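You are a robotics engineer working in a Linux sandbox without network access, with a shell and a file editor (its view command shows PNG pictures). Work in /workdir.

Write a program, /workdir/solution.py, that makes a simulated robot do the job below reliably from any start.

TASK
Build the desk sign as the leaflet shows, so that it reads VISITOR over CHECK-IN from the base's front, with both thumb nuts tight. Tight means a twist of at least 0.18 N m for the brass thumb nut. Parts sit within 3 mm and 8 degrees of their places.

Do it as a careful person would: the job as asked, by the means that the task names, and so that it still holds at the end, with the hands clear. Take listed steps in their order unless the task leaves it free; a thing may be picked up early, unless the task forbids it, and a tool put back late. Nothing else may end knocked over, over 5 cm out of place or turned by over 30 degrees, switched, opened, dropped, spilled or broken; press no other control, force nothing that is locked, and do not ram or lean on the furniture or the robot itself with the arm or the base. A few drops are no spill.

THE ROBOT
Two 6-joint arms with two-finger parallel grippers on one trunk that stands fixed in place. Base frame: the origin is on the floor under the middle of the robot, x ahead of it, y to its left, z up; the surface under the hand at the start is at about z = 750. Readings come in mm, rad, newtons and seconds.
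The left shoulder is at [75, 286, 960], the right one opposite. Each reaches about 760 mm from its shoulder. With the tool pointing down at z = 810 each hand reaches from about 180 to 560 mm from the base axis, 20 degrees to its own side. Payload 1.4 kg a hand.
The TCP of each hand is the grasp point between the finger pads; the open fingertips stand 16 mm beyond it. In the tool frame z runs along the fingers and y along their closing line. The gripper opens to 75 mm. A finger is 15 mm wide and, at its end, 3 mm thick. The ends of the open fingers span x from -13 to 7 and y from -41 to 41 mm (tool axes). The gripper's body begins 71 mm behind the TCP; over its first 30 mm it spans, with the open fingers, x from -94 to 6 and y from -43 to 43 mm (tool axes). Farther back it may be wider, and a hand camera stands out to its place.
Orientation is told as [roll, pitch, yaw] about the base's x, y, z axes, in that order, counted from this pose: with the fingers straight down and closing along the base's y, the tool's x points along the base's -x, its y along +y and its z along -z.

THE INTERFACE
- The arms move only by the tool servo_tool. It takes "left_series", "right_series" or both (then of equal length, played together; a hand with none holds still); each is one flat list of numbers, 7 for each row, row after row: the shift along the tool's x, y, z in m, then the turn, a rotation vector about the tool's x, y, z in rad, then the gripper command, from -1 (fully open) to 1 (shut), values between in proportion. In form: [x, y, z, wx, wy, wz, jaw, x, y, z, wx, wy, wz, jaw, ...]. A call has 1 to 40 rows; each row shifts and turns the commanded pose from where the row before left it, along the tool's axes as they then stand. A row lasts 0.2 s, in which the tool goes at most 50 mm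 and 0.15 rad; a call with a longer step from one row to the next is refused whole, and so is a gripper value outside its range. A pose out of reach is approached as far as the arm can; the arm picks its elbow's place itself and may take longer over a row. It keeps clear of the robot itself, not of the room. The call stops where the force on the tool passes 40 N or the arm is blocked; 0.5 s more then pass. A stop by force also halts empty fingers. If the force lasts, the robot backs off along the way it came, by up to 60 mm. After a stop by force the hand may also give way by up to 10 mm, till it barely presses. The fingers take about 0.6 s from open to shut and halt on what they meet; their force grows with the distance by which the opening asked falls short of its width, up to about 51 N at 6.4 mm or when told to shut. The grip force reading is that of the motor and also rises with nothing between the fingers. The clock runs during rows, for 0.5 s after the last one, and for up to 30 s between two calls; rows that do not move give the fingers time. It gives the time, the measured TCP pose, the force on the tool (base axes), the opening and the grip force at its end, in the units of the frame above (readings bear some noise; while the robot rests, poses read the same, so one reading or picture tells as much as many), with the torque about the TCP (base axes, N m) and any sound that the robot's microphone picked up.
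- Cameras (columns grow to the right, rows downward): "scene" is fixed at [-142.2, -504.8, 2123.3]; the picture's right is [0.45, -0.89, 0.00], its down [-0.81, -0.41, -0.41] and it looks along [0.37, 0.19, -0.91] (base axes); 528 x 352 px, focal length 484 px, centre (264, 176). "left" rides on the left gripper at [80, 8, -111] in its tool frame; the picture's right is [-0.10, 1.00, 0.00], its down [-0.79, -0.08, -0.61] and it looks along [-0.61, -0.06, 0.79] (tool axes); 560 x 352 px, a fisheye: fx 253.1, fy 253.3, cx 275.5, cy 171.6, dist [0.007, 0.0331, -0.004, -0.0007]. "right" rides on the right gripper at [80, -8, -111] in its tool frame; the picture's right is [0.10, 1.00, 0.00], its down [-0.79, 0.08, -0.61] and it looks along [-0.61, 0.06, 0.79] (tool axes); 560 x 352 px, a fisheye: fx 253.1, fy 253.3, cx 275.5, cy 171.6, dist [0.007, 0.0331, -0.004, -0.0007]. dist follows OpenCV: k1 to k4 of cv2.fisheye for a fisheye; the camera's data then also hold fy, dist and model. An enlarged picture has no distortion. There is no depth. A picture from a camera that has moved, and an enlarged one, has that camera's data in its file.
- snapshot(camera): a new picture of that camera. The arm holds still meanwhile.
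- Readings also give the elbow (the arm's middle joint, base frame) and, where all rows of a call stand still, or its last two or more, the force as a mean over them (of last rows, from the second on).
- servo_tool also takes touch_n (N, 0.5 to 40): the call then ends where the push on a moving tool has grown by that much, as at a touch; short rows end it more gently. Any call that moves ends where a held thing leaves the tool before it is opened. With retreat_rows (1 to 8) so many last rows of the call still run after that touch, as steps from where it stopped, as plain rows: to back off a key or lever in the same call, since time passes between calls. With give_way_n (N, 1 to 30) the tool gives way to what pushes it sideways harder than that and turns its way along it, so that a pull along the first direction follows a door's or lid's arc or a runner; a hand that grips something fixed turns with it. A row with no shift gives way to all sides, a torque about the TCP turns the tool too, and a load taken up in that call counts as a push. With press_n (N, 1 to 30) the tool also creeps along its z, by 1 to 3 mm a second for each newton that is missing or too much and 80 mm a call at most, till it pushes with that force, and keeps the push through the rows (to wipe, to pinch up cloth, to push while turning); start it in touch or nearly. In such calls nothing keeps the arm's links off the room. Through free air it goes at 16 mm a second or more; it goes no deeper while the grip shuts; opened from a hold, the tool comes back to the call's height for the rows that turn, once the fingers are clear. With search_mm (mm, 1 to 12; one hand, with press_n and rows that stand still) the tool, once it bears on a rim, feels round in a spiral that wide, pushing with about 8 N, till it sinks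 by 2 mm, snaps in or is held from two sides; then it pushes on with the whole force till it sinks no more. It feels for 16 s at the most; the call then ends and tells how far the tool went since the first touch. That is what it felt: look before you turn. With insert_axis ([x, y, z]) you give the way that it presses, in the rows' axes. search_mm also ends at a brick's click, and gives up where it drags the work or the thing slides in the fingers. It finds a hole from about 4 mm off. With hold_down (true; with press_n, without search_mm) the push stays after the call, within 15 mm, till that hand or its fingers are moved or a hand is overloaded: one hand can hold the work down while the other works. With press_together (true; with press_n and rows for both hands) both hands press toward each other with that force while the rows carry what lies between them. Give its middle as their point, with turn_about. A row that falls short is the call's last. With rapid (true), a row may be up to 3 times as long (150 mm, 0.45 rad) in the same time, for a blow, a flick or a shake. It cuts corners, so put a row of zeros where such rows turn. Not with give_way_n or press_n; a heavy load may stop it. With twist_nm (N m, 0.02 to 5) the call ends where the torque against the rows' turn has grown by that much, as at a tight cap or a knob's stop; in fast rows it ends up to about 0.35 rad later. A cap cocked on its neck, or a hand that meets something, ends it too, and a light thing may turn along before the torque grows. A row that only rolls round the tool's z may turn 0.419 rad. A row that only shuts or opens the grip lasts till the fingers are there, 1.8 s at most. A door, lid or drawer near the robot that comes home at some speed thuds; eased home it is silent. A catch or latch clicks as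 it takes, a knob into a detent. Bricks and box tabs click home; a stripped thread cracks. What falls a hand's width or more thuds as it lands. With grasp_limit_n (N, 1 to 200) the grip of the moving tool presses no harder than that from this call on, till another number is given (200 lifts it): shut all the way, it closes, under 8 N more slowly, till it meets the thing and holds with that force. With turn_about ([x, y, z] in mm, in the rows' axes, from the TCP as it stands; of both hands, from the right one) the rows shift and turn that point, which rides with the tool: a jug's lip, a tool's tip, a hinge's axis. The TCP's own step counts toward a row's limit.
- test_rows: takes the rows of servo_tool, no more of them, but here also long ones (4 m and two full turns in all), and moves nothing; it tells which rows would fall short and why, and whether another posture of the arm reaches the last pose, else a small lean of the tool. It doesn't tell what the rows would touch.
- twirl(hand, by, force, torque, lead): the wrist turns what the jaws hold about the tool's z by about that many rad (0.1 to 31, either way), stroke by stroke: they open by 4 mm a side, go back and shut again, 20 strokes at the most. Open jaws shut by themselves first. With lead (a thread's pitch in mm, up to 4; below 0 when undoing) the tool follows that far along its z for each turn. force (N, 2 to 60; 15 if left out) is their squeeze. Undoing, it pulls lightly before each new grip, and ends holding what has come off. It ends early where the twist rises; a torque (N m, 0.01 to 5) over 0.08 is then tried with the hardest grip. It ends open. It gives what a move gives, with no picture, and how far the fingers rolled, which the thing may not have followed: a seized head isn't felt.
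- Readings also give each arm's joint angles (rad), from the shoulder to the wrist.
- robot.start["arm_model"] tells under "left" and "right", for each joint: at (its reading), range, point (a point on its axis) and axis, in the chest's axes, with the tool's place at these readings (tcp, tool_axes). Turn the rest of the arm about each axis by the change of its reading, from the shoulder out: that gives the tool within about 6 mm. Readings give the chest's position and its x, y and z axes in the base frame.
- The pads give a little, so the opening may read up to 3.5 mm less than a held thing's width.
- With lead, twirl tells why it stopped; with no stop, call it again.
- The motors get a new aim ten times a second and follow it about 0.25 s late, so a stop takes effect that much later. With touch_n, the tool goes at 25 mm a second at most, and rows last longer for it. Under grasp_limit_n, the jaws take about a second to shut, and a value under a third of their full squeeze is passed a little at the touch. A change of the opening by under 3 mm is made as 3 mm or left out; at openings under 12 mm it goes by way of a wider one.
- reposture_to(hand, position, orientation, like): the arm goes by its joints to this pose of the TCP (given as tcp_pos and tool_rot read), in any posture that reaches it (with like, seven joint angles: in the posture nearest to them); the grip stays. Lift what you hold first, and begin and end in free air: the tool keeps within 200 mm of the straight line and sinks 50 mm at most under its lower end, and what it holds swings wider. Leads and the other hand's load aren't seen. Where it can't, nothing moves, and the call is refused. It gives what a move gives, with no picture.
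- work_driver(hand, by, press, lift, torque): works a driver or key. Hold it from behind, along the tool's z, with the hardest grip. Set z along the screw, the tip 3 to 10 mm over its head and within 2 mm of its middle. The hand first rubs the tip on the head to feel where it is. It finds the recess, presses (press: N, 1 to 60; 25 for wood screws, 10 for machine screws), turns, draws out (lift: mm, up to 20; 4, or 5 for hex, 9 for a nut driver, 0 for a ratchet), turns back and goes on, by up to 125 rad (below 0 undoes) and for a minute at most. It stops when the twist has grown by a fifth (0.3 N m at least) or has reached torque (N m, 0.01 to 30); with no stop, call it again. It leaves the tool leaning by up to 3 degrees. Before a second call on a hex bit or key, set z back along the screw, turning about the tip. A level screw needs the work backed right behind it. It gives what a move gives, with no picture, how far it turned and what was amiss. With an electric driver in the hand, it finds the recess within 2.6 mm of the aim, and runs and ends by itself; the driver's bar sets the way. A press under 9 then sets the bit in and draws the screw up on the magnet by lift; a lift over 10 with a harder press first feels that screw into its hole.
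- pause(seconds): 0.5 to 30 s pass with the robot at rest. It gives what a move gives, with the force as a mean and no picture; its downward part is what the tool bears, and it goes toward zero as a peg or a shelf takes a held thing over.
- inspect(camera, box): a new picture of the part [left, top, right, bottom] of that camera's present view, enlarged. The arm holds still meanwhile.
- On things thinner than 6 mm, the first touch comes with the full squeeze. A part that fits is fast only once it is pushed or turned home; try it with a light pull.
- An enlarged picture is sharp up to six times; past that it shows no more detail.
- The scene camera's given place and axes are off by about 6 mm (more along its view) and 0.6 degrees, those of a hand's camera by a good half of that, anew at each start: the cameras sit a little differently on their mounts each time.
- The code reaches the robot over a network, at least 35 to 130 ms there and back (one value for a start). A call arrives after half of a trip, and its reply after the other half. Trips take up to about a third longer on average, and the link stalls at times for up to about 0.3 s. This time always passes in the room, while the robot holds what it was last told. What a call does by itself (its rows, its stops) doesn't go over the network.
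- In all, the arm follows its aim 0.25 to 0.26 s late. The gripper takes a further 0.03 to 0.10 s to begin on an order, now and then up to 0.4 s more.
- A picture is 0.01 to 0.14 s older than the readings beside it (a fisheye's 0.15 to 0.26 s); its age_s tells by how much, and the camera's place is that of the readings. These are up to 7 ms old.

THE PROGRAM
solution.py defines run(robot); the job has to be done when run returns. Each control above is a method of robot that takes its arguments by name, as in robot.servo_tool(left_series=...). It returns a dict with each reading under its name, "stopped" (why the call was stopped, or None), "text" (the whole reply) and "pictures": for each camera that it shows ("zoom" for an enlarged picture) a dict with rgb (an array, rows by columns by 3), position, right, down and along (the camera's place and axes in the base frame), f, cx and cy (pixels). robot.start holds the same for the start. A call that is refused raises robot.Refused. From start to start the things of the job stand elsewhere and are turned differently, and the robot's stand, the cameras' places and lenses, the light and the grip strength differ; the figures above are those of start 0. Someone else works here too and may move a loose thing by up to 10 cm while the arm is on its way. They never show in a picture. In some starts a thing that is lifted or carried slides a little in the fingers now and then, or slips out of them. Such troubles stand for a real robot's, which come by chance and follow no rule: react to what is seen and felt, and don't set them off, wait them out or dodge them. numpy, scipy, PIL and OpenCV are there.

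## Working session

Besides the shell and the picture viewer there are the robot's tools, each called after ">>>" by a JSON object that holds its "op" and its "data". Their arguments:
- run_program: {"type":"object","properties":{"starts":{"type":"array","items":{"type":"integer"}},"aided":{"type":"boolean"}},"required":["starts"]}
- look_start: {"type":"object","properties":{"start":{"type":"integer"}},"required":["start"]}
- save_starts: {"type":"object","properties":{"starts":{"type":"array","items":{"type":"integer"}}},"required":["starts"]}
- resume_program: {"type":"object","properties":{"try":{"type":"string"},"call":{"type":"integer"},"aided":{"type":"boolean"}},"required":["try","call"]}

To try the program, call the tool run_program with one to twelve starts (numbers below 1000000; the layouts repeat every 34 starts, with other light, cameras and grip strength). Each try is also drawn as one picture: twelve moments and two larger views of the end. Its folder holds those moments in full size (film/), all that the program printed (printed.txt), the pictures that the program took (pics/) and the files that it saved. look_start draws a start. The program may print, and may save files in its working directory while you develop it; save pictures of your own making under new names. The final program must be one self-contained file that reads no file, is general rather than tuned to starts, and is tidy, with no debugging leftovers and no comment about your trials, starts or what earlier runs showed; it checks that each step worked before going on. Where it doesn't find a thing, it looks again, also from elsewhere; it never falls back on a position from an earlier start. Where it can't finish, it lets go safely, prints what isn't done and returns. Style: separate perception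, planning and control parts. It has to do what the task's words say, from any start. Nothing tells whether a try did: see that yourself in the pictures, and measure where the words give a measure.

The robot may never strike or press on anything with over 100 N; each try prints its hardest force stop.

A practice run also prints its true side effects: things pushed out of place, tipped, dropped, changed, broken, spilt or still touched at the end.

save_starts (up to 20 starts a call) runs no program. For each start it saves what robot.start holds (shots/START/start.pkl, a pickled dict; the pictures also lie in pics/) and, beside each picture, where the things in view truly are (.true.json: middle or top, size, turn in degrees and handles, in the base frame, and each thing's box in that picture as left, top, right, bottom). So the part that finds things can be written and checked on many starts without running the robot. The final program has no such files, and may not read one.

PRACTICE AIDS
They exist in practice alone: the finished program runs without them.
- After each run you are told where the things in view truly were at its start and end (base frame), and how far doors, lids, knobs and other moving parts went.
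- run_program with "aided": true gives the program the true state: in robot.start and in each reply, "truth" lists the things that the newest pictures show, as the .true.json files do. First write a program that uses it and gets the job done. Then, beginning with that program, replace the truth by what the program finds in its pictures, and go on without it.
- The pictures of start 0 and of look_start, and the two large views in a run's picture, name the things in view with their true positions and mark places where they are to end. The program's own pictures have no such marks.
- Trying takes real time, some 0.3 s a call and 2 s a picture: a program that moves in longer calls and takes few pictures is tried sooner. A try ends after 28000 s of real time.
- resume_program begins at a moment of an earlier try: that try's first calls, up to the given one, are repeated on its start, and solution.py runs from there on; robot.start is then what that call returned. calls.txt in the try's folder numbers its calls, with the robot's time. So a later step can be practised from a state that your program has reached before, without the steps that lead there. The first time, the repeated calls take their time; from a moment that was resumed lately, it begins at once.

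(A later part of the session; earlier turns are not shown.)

```bash
cd /workdir; cat src/75_grasps.py
```

```text
# ======================================================================================
# Planning: grasps, and changes of grasp by way of the desk
# ======================================================================================

class Grasp:
    """The tool's pose in a thing's frame, the width between the pads, and how poor a hold it is.

    With a skew the fingers meet the thing turned by that much, and align it as they shut."""

    def __init__(self, tool, width, cost, skew=None):
        self.tool, self.width, self.cost = tool, width, cost
        self.entry = tool if skew is None else frame(rotation(skew)) @ tool
        self.gap = round(min(width + 18 + (0 if skew is None else 24 * np.linalg.norm(skew)), MAX_GAP))


Hold = namedtuple("Hold", "arm grasp")
Stage = namedtuple("Stage", "release rest cost")
STEEPEST, STAGE_COST, TYPICAL_SQUEEZE, PAD_LENGTH = -0.4, 12.0, 1.2, 18.0
GRIPPER_HULL = gripper_points(30)[ConvexHull(gripper_points(30)).vertices]


def grasp_frame(closing, approach, tip):
    """The tool's pose with the fingertips' middle at `tip`."""
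    return frame(np.c_[np.cross(closing, approach), closing, approach], tip - 16 * approach)


def tile_grasps():
    """Grasps across each pair of faces, from all around, deep and shallow."""
    grasps = []
    for axis, flip, angle in itertools.product(range(3), (1, -1), np.arange(0, 360, 10) * DEG):
        closing = flip * np.eye(3)[axis]
        approach = np.roll([0, np.cos(angle), np.sin(angle)], axis)
        steep = abs(approach[2])
        asides = (0, -13, 13, -19, 19)[:1 + 2 * (axis < 2) * ((steep < 0.9) * 1 + (steep < 0.7))]
        forward = [7 * np.cross(closing, np.round(approach))] * int(axis == 0 and steep > 0.9)
        for aim in [*np.outer(asides, UP), *forward]:
            slope = np.maximum(np.abs(approach), 1e-9)
            before, beyond = (((TILE / 2 + way * aim * np.sign(approach)) / slope).min() for way in (1, -1))
            for bite, cost in ((24, 0.0), (17, 0.5), (9.5, 2.0), (6.5, 3.5)):
                if bite < before + beyond + 1 and (bite > 7 or before < 10):
                    tool = grasp_frame(closing, approach, aim + (bite - before) * approach)
                    grasps.append(Grasp(tool, TILE[axis], cost + 0.5 * axis + aim @ aim / 18**2))
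    return grasps


def nut_grasps():
    """Grasps across the head, from above, from below and from the side; and across the faces."""
    grasps = []
    for beyond, cost in ((6.5, 0.0), (3.5, 1.0), (1.0, 2.5)):
        for angle in np.arange(0, 360, 10) * DEG:
            approach = np.array([np.sin(angle), 0, np.cos(angle)])
            tool = grasp_frame(np.array([0, 1, 0]), approach, 2.5 * UP + beyond * approach)
            grasps.append(Grasp(tool, 2 * NUT_HEAD[0], cost))
        for flip in (1, -1):
            tool = grasp_frame(flip * UP, np.array([1, 0, 0]), np.array([beyond - 3, 0, 0]))
            grasps.append(Grasp(tool, NUT_HEAD[2] - NUT_COLLAR[1], cost + 3))
    return grasps


def rail_grasps():
    """Grasps across a rail near its right end, with the camera on that end's side."""
    return [Grasp(shift(0, -along, depth) @ frame(rot_x(tilt * DEG) @ rot_z(np.pi / 2) @ FINGERS_DOWN)
                  @ shift(0, 0, -16), 28.0, abs(along - 115) / 12 + abs(tilt) / 20 + cost)
            for along in (70, 85, 100, 115, 124) for tilt in (-10, 0, 10, 20, 30)
            for depth, cost in ((-6, 0.0), (-2, 1.0), (2.5, 3.0))]


GRASPS = {Tile: tile_grasps(), Nut: nut_grasps(), Rail: rail_grasps()}

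# By how many degrees a grasp may be skewed about the vertical, and about a level axis.
SKEWS = {Tile: ((-28, -14, 14, 28), (-8, 8)), Nut: ((-10, 10), ()), Rail: ((), (-10, -5, 5, 10))}

# How a part may be let go on the desk, how it then rests, and what that costs.
RESTS = {
    Tile: [(np.eye(3), np.eye(3), 0.0),
           *((turn(way * np.pi / 2),) * 2 + (6.0,) for turn in (rot_x, rot_y) for way in (-1, 1))],
    Nut: [(np.eye(3), np.eye(3), 0.0), *((rot_y(way * 15 * DEG), np.eye(3), 2.5) for way in (-1, 1)),
          *((rot_y(way * angle * DEG), rot_y(way * np.pi / 2), cost)
            for way in (-1, 1) for angle, cost in ((90, 8.0), (102, 10.0)))],
    Rail: [(np.eye(3), np.eye(3), 0.0)]}


def skewed(grasp, thing):
    """The skewed variants of a grasp, for a thing as it lies. The pads square a tile only if
    they pinch its faces; else it stays as it is, held by two edges."""
    def variant(skew):
        cost, tool = grasp.cost + np.linalg.norm(skew) / (5 * DEG), frame(rotation(skew)) @ grasp.tool
        if isinstance(thing, Tile) and grasp.width > TILE[0]:
            return Grasp(tool, np.abs(tool[:3, 1]) @ np.minimum(TILE, np.where(
                np.abs(grasp.tool[:3, 1]) > 0.9, np.inf, PAD_LENGTH)), cost + 2)
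        return Grasp(grasp.tool, grasp.width, cost, skew)

    up = thing.pose[2, :3]
    axes = up, np.cross(up, grasp.tool[:3, 1])
    return [variant(axis * angle * DEG) for axis, angles in zip(axes, SKEWS[type(thing)]) for angle in angles]


def rough_costs(arms, tools, poses):
    """About how awkward each arm's tool, given in a thing's frame, is at each of the thing's
    poses; this minds only the arm and the desk."""
    tools, costs = np.reshape(tools, (-1, 4, 4)), np.full((len(arms), len(poses)), np.inf)
    steep = tools[:, :3, 2] @ poses[:, 2, :3].T < STEEPEST
    for arm in dict.fromkeys(arms):
        pairs = np.argwhere(steep & np.array([other is arm for other in arms])[:, None])
        for rows, columns in (part.T for part in np.array_split(pairs, len(pairs) // 20000 + 1)):
            placed = poses[columns] @ tools[rows]
            height = (placed[:, 2, :3] @ GRIPPER_HULL.T).min(1) + placed[:, 2, 3] - DESK
            room = arm.room(arm.rough_joints(placed))
            cost = (3 * (1 + placed[:, 2, 2]) + 0.1 / np.maximum(room, 0.02)
                    + np.maximum(6 / np.maximum(height, TIGHT), TYPICAL_SQUEEZE))
            costs[rows, columns] = np.where((room > 0.02) & (height > TIGHT), cost, np.inf)
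    return costs


def leeway(arm, tool, move, distances):
    """The first of these distances by which the arm can move the tool from a pose; else 0."""
    return next((d for d in distances if arm.joints_for(move(tool, d), margin=0.04) is not None), 0.0)


def grasp_cost(arm, tool, grasp, obstacles, needed=TIGHT):
    """How awkward it is to take or leave a thing with the tool at a pose; inf if impossible."""
    joints = arm.joints_for(tool, margin=0.02 + 0.015 * needed)
    if tool[2, 2] > STEEPEST or joints is None:
        return np.inf
    opened, closed = gripper_points(grasp.gap), gripper_points(round(grasp.width))
    reading = arm.forward(joints) @ inverse(tool)
    clear = obstacles.room(tool, reading @ tool, opened, 12.0)
    if clear <= needed or not obstacles.allow_links(arm, joints):
        return np.inf
    back, lift = leeway(arm, tool, backed, APPROACHES), leeway(arm, tool, raised, LIFTS)
    if not (back and lift):
        return np.inf
    for way, points in [*((backed(tool, share * back), opened) for share in (0.2, 0.45, 0.7, 1)),
                        *((raised(tool, share * lift), closed) for share in (0, 0.5, 1))]:
        clear = obstacles.room(way, reading @ way, points, clear)
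        if clear <= needed:
            return np.inf
    blind = Stand.solids[0].hides(transform(backed(tool, back), arm.mount[:3, 3]), transform(tool, [(0, 0, 25)]))
    return (3 * (1 + tool[2, 2]) + 6 / clear + 0.1 / arm.room(joints) + 3 * blind[0]
            + (APPROACHES[0] - back + LIFTS[0] - lift) / 15)


def free_spots(scene, thing, shunned):
    """Places on the bare desk with room around them, spread out, as (cost, place)."""
    spots = level_grid(DESK, 12.0).reshape(-1, 3)
    spots = spots[(spots[:, :2] @ scene.extent[:, :2].T + scene.extent[:, 2]).max(1) < -25]
    for other in shunned:
        spots = spots[other.distance(spots) > 130]
    low, high = (np.min([other.distance(spots + height * UP) for other in scene.things(thing)
                         if other.corners[:, 2].max() > DESK + height], 0) for height in (2, 95))
    costs = np.where(low > 32, 60 / np.clip(low, 32, 90) + 80 / np.clip(high, 20, 160), np.inf)
    chosen = []
    while np.isfinite(costs.min()):
        chosen.append((costs.min(), spots[costs.argmin()]))
        costs[np.linalg.norm(spots - chosen[-1][1], axis=1) < 60] = np.inf
    return chosen


def stages(thing, spots, obstacles):
    """The ways in which a thing can be left at these spots."""
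    corners = transform(inverse(thing.pose), thing.corners)

    def on_desk(axes, spot):
        return frame(axes, spot - (corners @ axes[2]).min() * UP)

    found = [Stage(on_desk(rot_z(yaw) @ release, spot), on_desk(rot_z(yaw) @ rest, spot),
                   STAGE_COST + cost + own + np.linalg.norm(spot - thing.place) / 400)
             for cost, spot in spots for release, rest, own in RESTS[type(thing)]
             for yaw in np.arange(0, 360, 30) * DEG]
    if isinstance(thing, Rail):
        points = load_points(thing, shift(0, 0, 8))
        found = [s for s in found if obstacles.clearance(transform(s.rest, points), 8.0) > 7.5]
    return found


class Transfer:
    """Plans how a thing gets into a grasp that suits a goal, by way of the desk if need be.

    `goal(arm, grasp)` tells how awkward a grasp is for what is to be done with the thing; without
    a goal any stage will do that is not near the shunned things. All choices are first rated
    roughly; the most promising are then rated exactly."""

    def __init__(self, scene, thing, arms, goal=None, shunned=()):
        self.thing, self.obstacles = thing, Obstacles(scene.things(thing))
        self.aliases = np.array(thing.aliases)
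        self.holds = [Hold(arm, grasp) for arm in arms for grasp in GRASPS[type(thing)]]
        self.goals = np.array([goal(*hold) if goal else np.inf for hold in self.holds])
        if np.isfinite(self.goals).any():
            self.goals -= self.goals.min()
        self.stages = stages(thing, free_spots(scene, thing, shunned), self.obstacles)
        self.releases, self.rests = (np.reshape([stage[k] for stage in self.stages], (-1, 4, 4)) for k in (0, 1))
        self.own = np.array([stage.cost for stage in self.stages])

    @staticmethod
    def _leavings(holds, releases):
        """The rough costs of leaving the thing from these holds at these poses."""
        return rough_costs([hold.arm for hold in holds], [hold.grasp.tool for hold in holds], releases)

    def _takings(self, holds, poses):
        """The rough costs of taking the thing, by hold, pose and alias."""
        costs = rough_costs([hold.arm for hold in holds], [hold.grasp.entry for hold in holds],
                            (poses[:, None] @ self.aliases).reshape(-1, 4, 4))
        own = np.array([hold.grasp.cost for hold in holds])
        return (costs + own[:, None]).reshape(len(holds), len(poses), len(self.aliases))

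    def _take(self, hold, pose, rough):
        """The exact cost of taking the thing at a pose, and the alias with which it is lowest."""
        (arm, grasp), best = hold, (np.inf, None)
        for k in np.argsort(rough):
            if rough[k] < best[0]:
                cost = grasp.cost + grasp_cost(arm, pose @ self.aliases[k] @ grasp.entry, grasp, self.obstacles)
                best = (cost, self.aliases[k]) if cost < best[0] else best
        return best

    def _onward(self, goals, column):
        """The exact cost of a stage and of going on from it."""
        pose, finals, best = self.rests[column], np.flatnonzero(np.isfinite(goals)), np.inf
        takings = self._takings([self.holds[row] for row in finals], pose[None])[:, 0]
        rough = takings.min(1) + goals[finals]
        for k in np.argsort(rough)[:8]:
            if rough[k] < best:
                best = min(best, self._take(self.holds[finals[k]], pose, takings[k])[0] + goals[finals[k]])
        return self.own[column] + best

    def _rough_onward(self, goals):
        """The rough cost of each stage and of going on from it."""
        finals, onward = np.flatnonzero(np.isfinite(goals)), np.full(len(self.stages), np.inf)
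        for rows in np.array_split(finals, len(finals) // 30 + 1):
            takings = self._takings([self.holds[row] for row in rows], self.rests).min(2)
            onward = np.minimum(onward, (takings + goals[rows, None]).min(0, initial=np.inf))
        return self.own + onward

    def _best(self, holds, takings, leavings, onward, goals):
        """The total cost, the hold's number and the stage of the best way through a stage."""
        onward, rated = onward.copy(), set()
        for _ in range(1500 if leavings.size else 0):
            totals = takings[:, None] + leavings + onward
            row, column = np.unravel_index(totals.argmin(), totals.shape)
            if not np.isfinite(totals[row, column]):
                break
            if goals is not None and column not in rated:
                onward[column] = self._onward(goals, column)
                rated.add(column)
            elif (row, column) not in rated:
                arm, grasp = holds[row]
                leavings[row, column] = grasp_cost(arm, self.releases[column] @ grasp.tool, grasp, self.obstacles)
                rated.add((row, column))
            else:
                return totals[row, column], row, self.stages[column]
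        return np.inf, None, None

    def _staging(self, holds, takings):
        """The best way through a stage from which the goal is one, two or three grasps away;
        failing that, through any stage."""
        leavings, goals = self._leavings(holds, self.releases), self.goals
        for _ in range(3):
            onward = self._rough_onward(goals)
            best = self._best(holds, takings, leavings, onward, goals)
            if np.isfinite(best[0]):
                return best
            useful = np.argsort(onward)[:min(np.isfinite(onward).sum(), 150)]
            goals = (self._leavings(self.holds, self.releases[useful]) + onward[useful]).min(1, initial=np.inf)
        cost, row, stage = self._best(holds, takings, leavings, self.own, None)
        return cost + 3 * STAGE_COST, row, stage

    def _first(self, holds, goals):
        pose = self.thing.pose
        rough = self._takings(holds, pose[None])[:, 0]
        takes = {row: self._take(holds[row], pose, rough[row]) for row in np.flatnonzero(np.isfinite(goals))}
        cost, row = min(((takes[row][0] + goals[row], row) for row in takes), default=(np.inf, None))
        stage = None
        if cost > STAGE_COST + 6:
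            takes = [self._take(hold, pose, costs) for hold, costs in zip(holds, rough)]
            rows = [row for row, take in enumerate(takes) if np.isfinite(take[0])]
            staged = self._staging([holds[row] for row in rows], np.array([takes[row][0] for row in rows]))
            if staged[0] < cost:
                cost, row, stage = staged[0], rows[staged[1]], staged[2]
        return (*holds[row], takes[row][1], stage) if np.isfinite(cost) else None

    def first_hold(self, direct=True):
        """The arm, the grasp and the alias with which to take the thing, and its stage, which is
        None if the grasp suits the goal; None if the thing can't be taken."""
        goals = self.goals if direct else np.full(len(self.holds), np.inf)
        found = self._first(self.holds, goals)
        if found is None:
            holds = [Hold(arm, variant) for arm, grasp in self.holds for variant in skewed(grasp, self.thing)]
            found = self._first(holds, np.repeat(goals, len(holds) // len(goals)))
        return found

    def stage_for(self, arm, grasp):
        """Where to leave the thing that is held with this grasp."""
        stage = self._staging([Hold(arm, grasp)], np.zeros(1))[2]
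        if stage is None:
            raise Trouble(f"there is no place for {self.thing.name}")
        return stage


# ======================================================================================
# Planning: the parts' places
# ======================================================================================

TILT_ACROSS, TILT_ALONG = 11 * DEG, 4.5 * DEG
NUT_HOVER, STARTING_HEIGHTS, TURNING_HEIGHTS = 18.0, (-3, 11), (-6, 0)


class Slot:
    """A tile's place. The tile goes in leaning to the left and to one side (`side` is 1 away
    from the reader, -1 toward), so that one corner leads. That corner's place is told from
    the slot's own corner: inward across the slot, inward along it, and up from the rim."""

    def __init__(self, host, index, side=1):
        self.host, self.index, self.side = host, index, side
        self.ways = np.array([-side, -1, 1])
        self.lead = np.array([side, 1, -1]) * TILE / 2
        self.rim = np.array([0, slot_y(index, len(host.row)), host.height])
        self.corner = self.rim - self.ways * (*SLOT_SIZE, 0) / 2

    @property
    def seat(self):
        return self.host.pose @ shift(*self.rim + (TILE[2] / 2 - SLOT_DEPTH) * UP)

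    def leaning(self, place, lean=1.0, swing=0.0):
        """The tile's pose with its leading corner at a place, and that share of the full lean."""
        axes = rot_z(swing) @ rot_y(lean * self.side * TILT_ACROSS) @ rot_x(-lean * TILT_ALONG)
        return self.host.pose @ frame(axes, self.corner + self.ways * place) @ shift(*-self.lead)

    def place_of(self, pose):
        """The place of the leading corner of a tile with this pose."""
        return (transform(inverse(self.host.pose) @ pose, self.lead) - self.corner) * self.ways

    def direction(self, vector):
        return self.host.pose[:3, :3] @ (self.ways * vector)

    def cost(self, arm, grasp, obstacles, needed=TIGHT):
        """How awkward a grasp is for putting a tile in; the camera has to be on the right."""
        x, y, z = grasp.tool[:3, :3].T
        tip = transform(grasp.tool, (0, 0, 16))
        if abs(y[0]) < 0.95 or x[1] > -0.6 or z[1] < -0.2 or not -6 < tip[2] < 19:
            return np.inf
        poses = [self.leaning((3, 3, -3)), self.leaning((0.6, 0.6, -SLOT_DEPTH), 0.0)]
        return sum(grasp_cost(arm, pose @ grasp.tool, grasp, obstacles, needed) for pose in poses)


def rail_cost(arm, grasp, rail, base, obstacles):
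    """How awkward a grasp is for putting a rail over the posts."""
    tools = [base.pose @ shift(0, 0, height) @ grasp.tool for height in (rail.seat, POST_TIP + 15)]
    if arm.joints_for(tools[1], margin=0.08) is None:
        return np.inf
    return grasp_cost(arm, tools[0], grasp, obstacles)


def stroke_yaws(arm, tip, tool, heights):
    """The yaws, clockwise, through which an arm can turn a nut at these heights over a post's
    tip; `tool` is the tool's pose in the nut's frame."""
    yaws = heading(tip - arm.foot) + np.arange(112, -113, -8) * DEG
    free = [all(arm.joints_for(frame(rot_z(yaw), tip + height * UP) @ tool, margin=0.08) is not None
                for height in heights) for yaw in yaws]
    runs, count = ndimage.label(free)
    return max((yaws[runs == k + 1] for k in range(count)), key=len, default=yaws[:0])


def starting_yaws(arm, tip, tool):
    """The yaws of a nut's first turn; at the first of them it can also be held over the tip."""
    yaws, high = (stroke_yaws(arm, tip, tool, heights) for heights in (STARTING_HEIGHTS, [NUT_HOVER + 8]))
    return yaws[yaws <= high[0]] if np.isin(high, yaws).any() else yaws[:0]


def turning_tool(arm, tip):
    """The tool's pose, in a seated nut's frame, with which an arm has the longest stroke."""
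    tools = [frame(rot_y(-tilt * DEG) @ FINGERS_DOWN, 3.5 * UP) @ shift(0, 0, -12) for tilt in (0, 10, 20, 30)]
    return max(tools, key=lambda tool: len(stroke_yaws(arm, tip, tool, TURNING_HEIGHTS)) - 12 * abs(tool[2, 0]))


def nut_cost(arm, grasp, tip):
    """How awkward a grasp is for starting a nut on a post."""
    if grasp.tool[2, 2] > -np.cos(35 * DEG) or abs(grasp.tool[2, 1]) > 0.1:
        return np.inf
    count = len(starting_yaws(arm, tip, grasp.tool))
    return 100 / count + 4 * abs(grasp.tool[2, 0]) if count > 10 else np.inf
```

```bash
cd /workdir; cat src/80_hand.py src/85_skills.py
```

```text
# ======================================================================================
# Control: one hand
# ======================================================================================

HALF_BAND = np.array([0.004, 0.015, 0.015, 0.010, 0.012, 0.011])
STIFFNESS = np.array([80.0, 80.0, 80.0, 10.0, 10.0, 10.0]) * 1000
ROW_SHIFT, ROW_TURN, MAX_ROWS, FAST = 45.0, 0.14, 40, 60.0


class Hand:
    """Moves one arm. Its joints stop short of their command by a friction band, so each
    command is sent that far beyond its goal; the bands are learned on the way."""

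    def __init__(self, robot, side):
        self.robot, self.side = robot, side
        self.reading = robot.start
        read = self.read_pose()
        self.arm = Arm(side, inverse(read) @ camera_pose(robot.start["pictures"][side]))
        self.command = self.joints
        self.band, self.anchored, self.strain = HALF_BAND.copy(), np.zeros(6), 0.0
        self.jaw, self.white = -1.0, np.zeros(3, np.float32)
        self.lens = Picture(robot.start["pictures"][side], self.arm, self.command, self.gap, self.white)
        self.held, self.grip, self.width = None, None, 0.0

    def read_pose(self):
        axes = Rotation.from_euler("xyz", self.reading[self.side + "_tool_rot"]).as_matrix()
        return frame(axes @ FINGERS_DOWN, self.reading[self.side + "_tcp_pos"])

    @property
    def joints(self):
        return self.arm.backward(self.read_pose())

    @property
    def preload(self):
        return preload_of(self.command, self.joints)

    @property
    def tool(self):
        return self.arm.true_tool(self.joints, self.preload)

    @property
    def gap(self):
        return self.reading[self.side + "_finger_gap"]

    @property
    def twist(self):
        """The torque against a clockwise turn about the vertical, with the joints' friction."""
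        return self.reading[self.side + "_moment"][2]

    @property
    def grasp(self):
        return Grasp(inverse(self.grip), self.width, 0.0)

    @property
    def holds(self):
        return self.held is not None and self.width - 4 < self.gap < self.width + 2.5

    def look(self):
        data = self.robot.snapshot(camera=self.side)["pictures"][self.side]
        return Picture(data, self.arm, self.command, self.gap, self.white)

    def zoom(self, points, least=60.0):
        """An enlarged picture that holds these points."""
        pixels = self.lens.seen_from(self.joints).project(points)
        size = np.array(self.lens.rgb.shape[1::-1])
        half = np.clip(np.ptp(pixels, axis=0).max() / 2 + 8, least / 2, size[1] / 2)
        middle = np.clip((pixels.min(0) + pixels.max(0)) / 2, half, size - half)
        box = np.r_[middle - half, middle + half].round().tolist()
        data = self.robot.inspect(camera=self.side, box=box)["pictures"]["zoom"]
        return Picture(data, self.arm, self.command, self.gap, self.white)

    def send(self, commands, rest=1, **options):
        """Play one row for each joint command, and some rows that stand still."""
        poses = [self.arm.forward(joints) for joints in [self.command, *commands]]
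        steps = [inverse(a) @ b for a, b in zip(poses, poses[1:])] + [np.eye(4)] * rest
        rows = np.array([[*(step[:3, 3] / 1000), *rotation_vector(step), self.jaw] for step in steps])
        for first in range(0, len(rows), MAX_ROWS):
            series = {self.side + "_series": rows[first:first + MAX_ROWS].ravel().tolist()}
            try:
                self.reading = self.robot.servo_tool(**series, **options)
                stopped = self.reading["stopped"] or ("short" in self.reading["text"] and "it fell short")
            except self.robot.Refused as refusal:
                stopped = refusal
            if stopped:
                self.command, self.anchored, self.strain = self.joints, np.zeros(6), 0.0
                raise Trouble(f"the {self.side} arm stopped: {stopped}")
        self.command = commands[-1] if len(commands) else self.command

    def _rows_to(self, start, end, pace):
        """Commands from one to another in steps that a row can make."""
        for count in itertools.count(1):
            commands = np.linspace(start, end, count + 1)
            poses = [self.arm.forward(joints) for joints in commands]
            steps = np.array([difference(a, b) for a, b in zip(poses, poses[1:])])
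            turn, move = np.linalg.norm(steps.reshape(-1, 2, 3), axis=2).max(0)
            if turn < ROW_TURN and move < ROW_SHIFT and (np.abs(end - start) * LEVERS).max() < pace * count:
                return list(commands[1:])

    def follow(self, postures, pace=FAST, dwell=1, strains=None, least=0.2):
        """Go through these postures, in a straight line of the joints from each to the next.

        With strains, the commands lie that much farther still, to push on something. In free
        air the joints come to rest a band short of the command; that tells where the command
        is, and how wide the bands are."""
        commands, here, free = [self.command], self.joints, strains is None
        lead, run = self.command - here - self.strain, np.zeros(6)
        for posture, strain in zip(postures, [0.0] * len(postures) if free else strains):
            step = posture - here
            moving = np.abs(step) * LEVERS > np.where(step * lead >= self.band * np.abs(step) / 2, 0, least)
            posture = np.where(moving, posture, here)
            turned = np.where(moving, np.sign(step) * self.band, lead)
            if np.abs(turned - lead).max() > 0.004:
                commands += self._rows_to(commands[-1], here + turned + self.strain, FAST)
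            commands += self._rows_to(commands[-1], posture + turned + strain, pace)
            commands += commands[-1:] * dwell
            run = np.where(moving & (run * step < 0), 0, run) + posture - here
            here, lead, self.strain = posture, turned, strain
        before = self.joints
        self.send(commands[1:], (4 if pace > FAST / 2 else 2) - dwell)
        if free:
            way = np.sign(lead)
            slid = (np.abs(run) > 0.015) | ((self.joints - before) * way * LEVERS > 0.4)
            short = (self.command - self.joints) * way - self.band
            self.band = self.band + 0.15 * np.clip(short, -0.01, 0.01) * (self.anchored == -way)
            self.anchored = np.where(slid, way, 0)
            stuck = np.clip(self.command - self.joints, -self.band, self.band)
            self.command = self.joints + np.where(slid, way * self.band, stuck)

    def posture_for(self, tool):
        """The joints for a true pose, with the backlash of the way there."""
        joints = self.arm.joints_for(tool, self.preload, 0.0)
        if joints is None:
            raise Trouble("a pose is out of reach")
        moving = np.abs(joints - self.joints) > 0.001
        preload = np.where(moving, np.sign(joints - self.joints), self.preload)
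        better = self.arm.joints_for(tool, preload, 0.0)
        return joints if better is None else better

    def line(self, *goals, pace=15.0):
        """Go through true poses in straight lines."""
        postures = []
        for start, goal in zip([self.tool, *goals], goals):
            twist = difference(start, goal)
            count = int(max(np.linalg.norm(twist[3:]) / 14, np.linalg.norm(twist[:3]) / 0.1)) + 1
            postures += [self.posture_for(nudged(start, twist * (k + 1) / count)) for k in range(count)]
        self.follow(postures, pace, dwell=0)

    def push(self, stages, point, pace=4.0):
        """Go through true poses while a point of the tool pushes with a force; stages are
        pairs of a pose and a force."""
        postures = [self.posture_for(tool) for tool, _ in stages]
        strains = [self.arm.point_rates(joints, point) @ force / STIFFNESS
                   for joints, (_, force) in zip(postures, stages)]
        self.follow(postures, pace, dwell=0, strains=strains, least=0.7)

    def trim(self, goal, within=1.0, tries=3):
        """Bring the tool to a true pose near by; gives the error left."""
        for attempt in range(tries + 1):
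            twist = difference(self.tool, goal)
            error = max(np.linalg.norm(twist[3:]), 60 * np.linalg.norm(twist[:3]))
            if error < within or attempt == tries:
                return error
            posture = self.posture_for(goal)
            miss = np.abs(posture - self.joints) * LEVERS
            self.follow([np.where(miss > min(0.5 * within, 0.5 * miss.max()), posture, self.joints)], dwell=0)

    def relax(self):
        """Take the push out of the joints."""
        self.send(self._rows_to(self.command, self.joints, FAST), rest=0)
        self.anchored, self.strain = np.zeros(6), 0.0

    def anchor(self):
        """Move every joint a little, upward, to learn where its command is."""
        self.follow([self.joints - 0.03 * np.r_[np.sign(self.joints[0]), 1, 1, np.sign(self.joints[3:])]])

    def aim_gap(self, gap):
        """The fingers go to this gap during the next move."""
        self.jaw = float(np.clip(1 - 2 * gap / MAX_GAP, -1, 1))

    def open(self, gap):
        self.aim_gap(gap)
        self.send([], rest=2)

    def shut(self, squeeze=200):
        self.aim_gap(0)
        self.send([], rest=2, grasp_limit_n=squeeze)

    def take(self, thing, grasp):
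        """Shut on a thing; the pads centre it and turn it square to themselves."""
        self.shut()
        self.held, self.width = thing, grasp.width
        off = inverse(self.tool) @ thing.pose @ grasp.entry
        self.grip = twist_frame(np.r_[rotation_vector(off), off[:3, 3]] * (0, 1, 0, 1, 0, 1)) @ inverse(grasp.tool)
        if not self.holds:
            raise Trouble(f"{thing.name} is not between the fingers")
        thing.pinched = np.abs(grasp.tool[:3, 1]).argmax()

    def measure(self, others, *points):
        """Take a picture of the held thing, and of these points, and correct the grip by it;
        other things may hide a part of it."""
        thing = self.held
        if not self.holds:
            raise Trouble(f"{thing.name} is no longer between the fingers")
        thing.pose = self.tool @ self.grip
        picture = self.look() if isinstance(thing, Rail) else self.zoom(np.concatenate([thing.corners, *points]), 130)
        self.grip = find_in_hand(thing, self.grip, picture, others)
        return picture

    def release(self):
        """Open gently and draw the fingers back."""
        self.relax()
        if self.jaw == 1:
            self.open(self.gap + 18)
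        if self.held is not None:
            self.held.pinched = None
        self.held = None
        self.withdraw()

    def lift(self):
        self.line(raised(self.tool, leeway(self.arm, self.tool, raised, (*LIFTS, 10))))

    def withdraw(self):
        """Go back along the fingers, or else upward, as far as the arm can."""
        tool = self.tool
        for move, distances in ((backed, APPROACHES), (raised, LIFTS), (backed, (20, 10))):
            if distance := leeway(self.arm, tool, move, distances):
                return self.line(move(tool, distance), pace=20)


# ======================================================================================
# Control: fitting the parts
# ======================================================================================

NO_FORCE = np.zeros(3)


class Seating:
    """Puts the held tile into a slot. Its leading corner goes in where there is room, is
    pushed into the slot's corner, and stays there while the tile is raised upright."""

    HIGH, OVER = (4.0, 7.0, 50.0), (3.2, 4.0)

    def __init__(self, hand, host, index, scene):
        self.hand, self.host, self.scene = hand, host, scene
        self.tries = {Slot(host, index, side): 0 for side in (-1, 1)}
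        self.choose_side()

    def choose_side(self):
        """Lean to the side that has failed less often, or else to the handier one."""
        obstacles = Obstacles(self.scene.things(self.hand.held))
        costs = {slot: slot.cost(self.hand.arm, self.hand.grasp, obstacles, 0.0) + 50 * count
                 for slot, count in self.tries.items()}
        self.slot = min(costs, key=costs.get)
        if np.isinf(costs[self.slot]):
            raise Trouble("the tile has turned in the fingers")

    def tool(self, place, lean=1.0, swing=0.0):
        return self.slot.leaning(place, lean, swing) @ inverse(self.hand.grip)

    def felt(self):
        return self.slot.place_of(self.hand.tool @ self.hand.grip)

    def push(self, *stages, pace=4.0):
        """Stages are the force toward the corner, the leading corner's place, lean and swing."""
        self.hand.push([(self.tool(*pose), -self.slot.direction(force)) for force, *pose in stages],
                       transform(self.hand.grip, self.slot.lead), pace)

    def measure(self):
        around = transform(self.host.pose, self.slot.rim + box_corners((-24, -60, 0), (24, 16, 0)))
        picture = self.hand.measure([self.scene.base], around)
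        self.slot.host = self.scene.as_seen(self.host, picture)
        return picture

    def touch_down(self):
        """Set the tile on the rim. A picture tells least along its line of sight, so the tile
        is taken to be where, on that line, it touches."""
        self.hand.line(self.tool((*self.OVER, 12)), pace=10)
        self.hand.line(self.tool((*self.OVER, 3)), pace=4)
        self.hand.trim(self.tool((*self.OVER, 3)), 1.8, 1)
        self.push((NO_FORCE, (*self.OVER, -4.5), 1.0), pace=3)
        eye, pose = self.measure().eye, self.hand.held.pose
        poses = [shift(*step * unit(transform(pose, self.slot.lead) - eye)) @ pose
                 for step in np.arange(-5, 5, 0.1)]
        places = np.array([self.slot.place_of(pose) for pose in poses])
        depths = ((SLOT_SIZE - places[:, :2]) * np.tan([TILT_ACROSS, TILT_ALONG])).min(1)
        touching = places[:, 2] < -depths * np.all(places[:, :2] > 0, axis=1)
        if touching.any() and not touching[0]:
            self.hand.grip = inverse(self.hand.tool) @ poses[touching.argmax()]

    def slide_in(self):
        """Whether the tile goes down to the slot's floor."""
        if np.abs(self.felt() - (*self.OVER, -2)).max() > 7:
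            return False
        corner = (0.4, 0.2, min(self.felt()[2], -1.8) - 0.3)
        self.push(((3, 3, 4), corner, 1.0))
        if np.any(self.felt()[:2] > (1.6, 1.4)):
            self.push(((4.5, 4.5, 3), corner, 1.0))
        if np.any(self.felt()[:2] < (-3.5, -4.5)):
            return False
        self.push(((2.3, 2.3, 4), (0.7, 0.3, -4.5), 0.8), ((1.7, 1.7, 5.5), (0.5, 0.3, -6), 0.55),
                  ((1.5, 1.5, 7), (0.3, 0.2, -7), 0.3), pace=5)
        if self.felt()[2] > -5.5:
            self.push(*(((0, 0.5, 6), (0.6, 0.3, -7), 0.3, swing * DEG) for swing in (3, -3, 0)), pace=2.5)
        if self.felt()[2] > -4.5:
            return False
        self.push(((0, 0, 5), (0.5, 0.5, -7), 0.0), pace=6)
        return self.felt()[2] < -5.5

    def run(self):
        for _ in range(4):
            self.measure()
            side = self.slot.side
            self.choose_side()
            if self.slot.side != side:
                self.hand.line(self.tool(self.HIGH))
                self.measure()
            self.touch_down()
            if self.slide_in():
                return
            self.tries[self.slot] += 1
            self.hand.relax()
            self.hand.line(raised(self.hand.tool, 18), pace=6)
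            self.hand.line(self.tool(self.HIGH))
        raise Trouble("the tile doesn't go into its slot")


class Mounting:
    """Puts the held rail over the posts: at each step of theirs first the hole near the hand,
    then the far one, which is swung to and fro until it drops."""

    def __init__(self, hand, scene):
        self.hand, self.scene, self.base = hand, scene, scene.base

    def tool(self, near, far, offset=(0, 0), swing=0.0):
        """The tool's pose with the holes at these heights."""
        axes = rot_z(swing / (2 * POST_Y)) @ rot_x((far - near) / (2 * POST_Y))
        hole = frame(axes, (offset[0], offset[1] - POST_Y, near))
        return self.base.pose @ hole @ shift(0, POST_Y, 0) @ inverse(self.hand.grip)

    def beside(self, height):
        return self.tool(POST_TIP + height, POST_TIP + height + 2, (-30, 0))

    def felt(self):
        """The heights of the near hole and of the far one."""
        holes = np.c_[Base.posts, (0, 0)]
        return transform(inverse(self.base.pose) @ self.hand.tool @ self.hand.grip, holes)[:, 2]

    def push(self, tools, force=NO_FORCE):
        self.hand.push([(tool, force) for tool in tools], transform(self.hand.grip, (0, -60, 0)), 3)

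    def pass_step(self, level):
        """Whether both holes go over the step of the posts that ends at this height."""
        self.hand.line(self.tool(level + 5, level + 12), pace=8)
        self.hand.trim(self.tool(level + 5, level + 12))
        self.push([self.tool(level - 5, level + 7)])
        for radius in (1.5, 3.0):
            if self.felt()[0] > level - 2.5:
                self.push([self.tool(level - 5, level + 7, offset) for offset in [*circle(radius, 0, 8), (0, 0)]])
        if self.felt()[0] > level - 2.5:
            return False
        self.push([self.tool(level - 6, level - 9)])
        for width in (9, 18):
            self.push([self.tool(level - 6, level - 9, swing=swing) for swing in (width, -width, 0)])
            if self.felt()[1] < level - 4:
                return True
        return False

    def lift_off(self):
        """Level the rail and draw it off the posts."""
        self.hand.relax()
        level = self.felt().max()
        self.hand.line(self.tool(level, level), self.tool(POST_TIP + 12, POST_TIP + 14), pace=6)

    def run(self):
        seat = self.hand.held.seat
        for _ in range(3):
            self.hand.line(self.beside(10))
            self.base = self.scene.as_seen(self.scene.base, self.hand.measure([]))
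            if all(self.pass_step(top) for _, top in POST_STEPS[::-1] if top > seat):
                self.hand.line(self.tool(seat + 1, seat + 1), pace=6)
                self.push([self.tool(seat - 1, seat - 1)], -2 * UP)
                if np.all(self.felt() - seat < (2.5, 5)):
                    return
            self.lift_off()
        raise Trouble("the rail doesn't go over the posts")


class AtPost:
    """Work at the tip of one post."""

    def __init__(self, hand, post, scene):
        self.hand, self.post, self.scene = hand, post, scene
        self.tip = transform(scene.base.pose, (*post, POST_TIP))

    @property
    def shank(self):
        return self.tip + box_corners((-9, -9, -85), (9, 9, 0))

    def find_tip(self, picture):
        self.tip = transform(self.scene.as_seen(self.scene.base, picture).pose, (*self.post, POST_TIP))


class Threading(AtPost):
    """Puts the held thumb nut on a post and gives it its first turn."""

    @property
    def yaws(self):
        if not np.isfinite(nut_cost(self.hand.arm, self.hand.grasp, self.tip)):
            raise Trouble("the nut has turned in the fingers")
        return starting_yaws(self.hand.arm, self.tip, self.hand.grasp.tool)

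    def tool(self, height, yaw):
        """The tool's pose with the nut's collar that high over the post's tip."""
        return frame(rot_z(yaw), self.tip + (height - NUT_COLLAR[1]) * UP) @ inverse(self.hand.grip)

    def felt(self):
        """The nut's collar from the post's tip."""
        return transform(self.hand.tool @ self.hand.grip, NUT_COLLAR[1] * UP) - self.tip

    def push(self, height, yaws, force, pace):
        self.hand.push([(self.tool(height, yaw), -force * UP) for yaw in yaws], self.hand.grip[:3, 3], pace)

    def run(self):
        hand = self.hand
        for _ in range(4):
            hand.line(self.tool(NUT_HOVER, self.yaws[0]))
            self.find_tip(hand.measure([], self.shank))
            yaws = self.yaws
            hand.line(self.tool(3, yaws[0]), pace=4)
            hand.trim(self.tool(3, yaws[0]), 0.7, 4)
            self.push(-6, yaws[:1], 0, 3)
            self.push(-9, yaws[:1], 2, 3)
            self.push(self.felt()[2] - 0.5, yaws, 3, FAST)
            if self.felt()[2] < -3 and np.linalg.norm(self.felt()[:2]) < 5:
                return
            hand.relax()
            hand.line(self.tool(3, yaws[-1]), pace=4)
            hand.follow([hand.posture_for(self.tool(3, yaw)) for yaw in yaws[::-1]], dwell=0)
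        raise Trouble("the nut doesn't go on its post")


class Screwing(AtPost):
    """Screws a started thumb nut down, stroke by stroke, and tightens it."""

    OPEN, LIGHT_SQUEEZE, WHOLE_WAY = 50.0, 14.0, 9 * 2 * np.pi
    SEATING_TWIST, TIGHT_TWIST, FULL_TWIST, TIGHTENING_LEAD = 0.08, 0.24, 0.3, 3.4 * DEG

    def __init__(self, hand, post, scene, nut):
        super().__init__(hand, post, scene)
        self.nut, self.hold = nut, turning_tool(hand.arm, self.tip)
        self.yaws = stroke_yaws(hand.arm, self.tip, self.hold, TURNING_HEIGHTS)
        self.friction = []

    def tool(self, yaw):
        return frame(rot_z(yaw), self.tip + (NUT_SEAT - POST_TIP) * UP) @ self.hold

    def above(self):
        """A pose over the nut from which the fingers can come down around it."""
        for yaw in self.yaws:
            if distance := leeway(self.hand.arm, self.tool(yaw), backed, APPROACHES[1:]):
                return backed(self.tool(yaw), distance)
        raise Trouble("the nut is out of reach")

    @property
    def yaw(self):
        middle = self.yaws.mean()
        return middle + heading(rot_z(-middle) @ -self.hand.tool[:3, 0])

    def regrip(self, yaw, squeeze):
        """Let the nut go, turn to a yaw and grip it there."""
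        hand = self.hand
        hand.relax()
        hand.open(self.OPEN)
        yaws = np.linspace(self.yaw, yaw, int(abs(yaw - self.yaw) / (8 * DEG)) + 2)
        hand.follow([hand.posture_for(self.tool(yaw)) for yaw in yaws], dwell=0)
        hand.shut(squeeze)
        if abs(hand.gap - 2 * NUT_HEAD[0]) > 4:
            raise Trouble("the nut is not on its post", self.nut)

    def turn(self, yaws):
        self.hand.push([(self.tool(yaw), -UP) for yaw in yaws], np.zeros(3), FAST)

    def run_down(self):
        """One stroke with a grip that slips at a light twist; whether the nut met the rail."""
        self.regrip(self.yaws[0], self.LIGHT_SQUEEZE)
        for part in np.array_split(self.yaws[1:], 3):
            self.turn(part)
            if len(self.friction) >= 3 and self.hand.twist > np.median(self.friction) + self.SEATING_TWIST:
                return True
            self.friction.append(self.hand.twist)
        return False

    def tighten(self):
        """Turn on with the full grip; whether the nut has borne a twist that makes it tight. The
        wrist's command leads the nut by a fixed angle, which bounds the twist."""
        self.regrip(self.yaws[len(self.yaws) // 4], 200)
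        twists = [0.0] * 4
        while np.mean(twists[-4:]) < self.FULL_TWIST and len(twists) < 50 and self.yaw > self.yaws[-2]:
            self.turn([self.yaw - self.TIGHTENING_LEAD])
            twists.append(self.hand.twist - np.median(self.friction))
        return np.mean(twists[-4:]) > self.TIGHT_TWIST

    def run(self):
        self.find_tip(self.hand.zoom(self.shank))
        self.hand.line(self.tool(self.yaw), pace=8)
        strokes = int(self.WHOLE_WAY / np.ptp(self.yaws))
        for stroke in range(2 * strokes):
            if (self.run_down() or stroke >= strokes) and self.tighten():
                return
        raise Trouble("the nut doesn't get tight")
```

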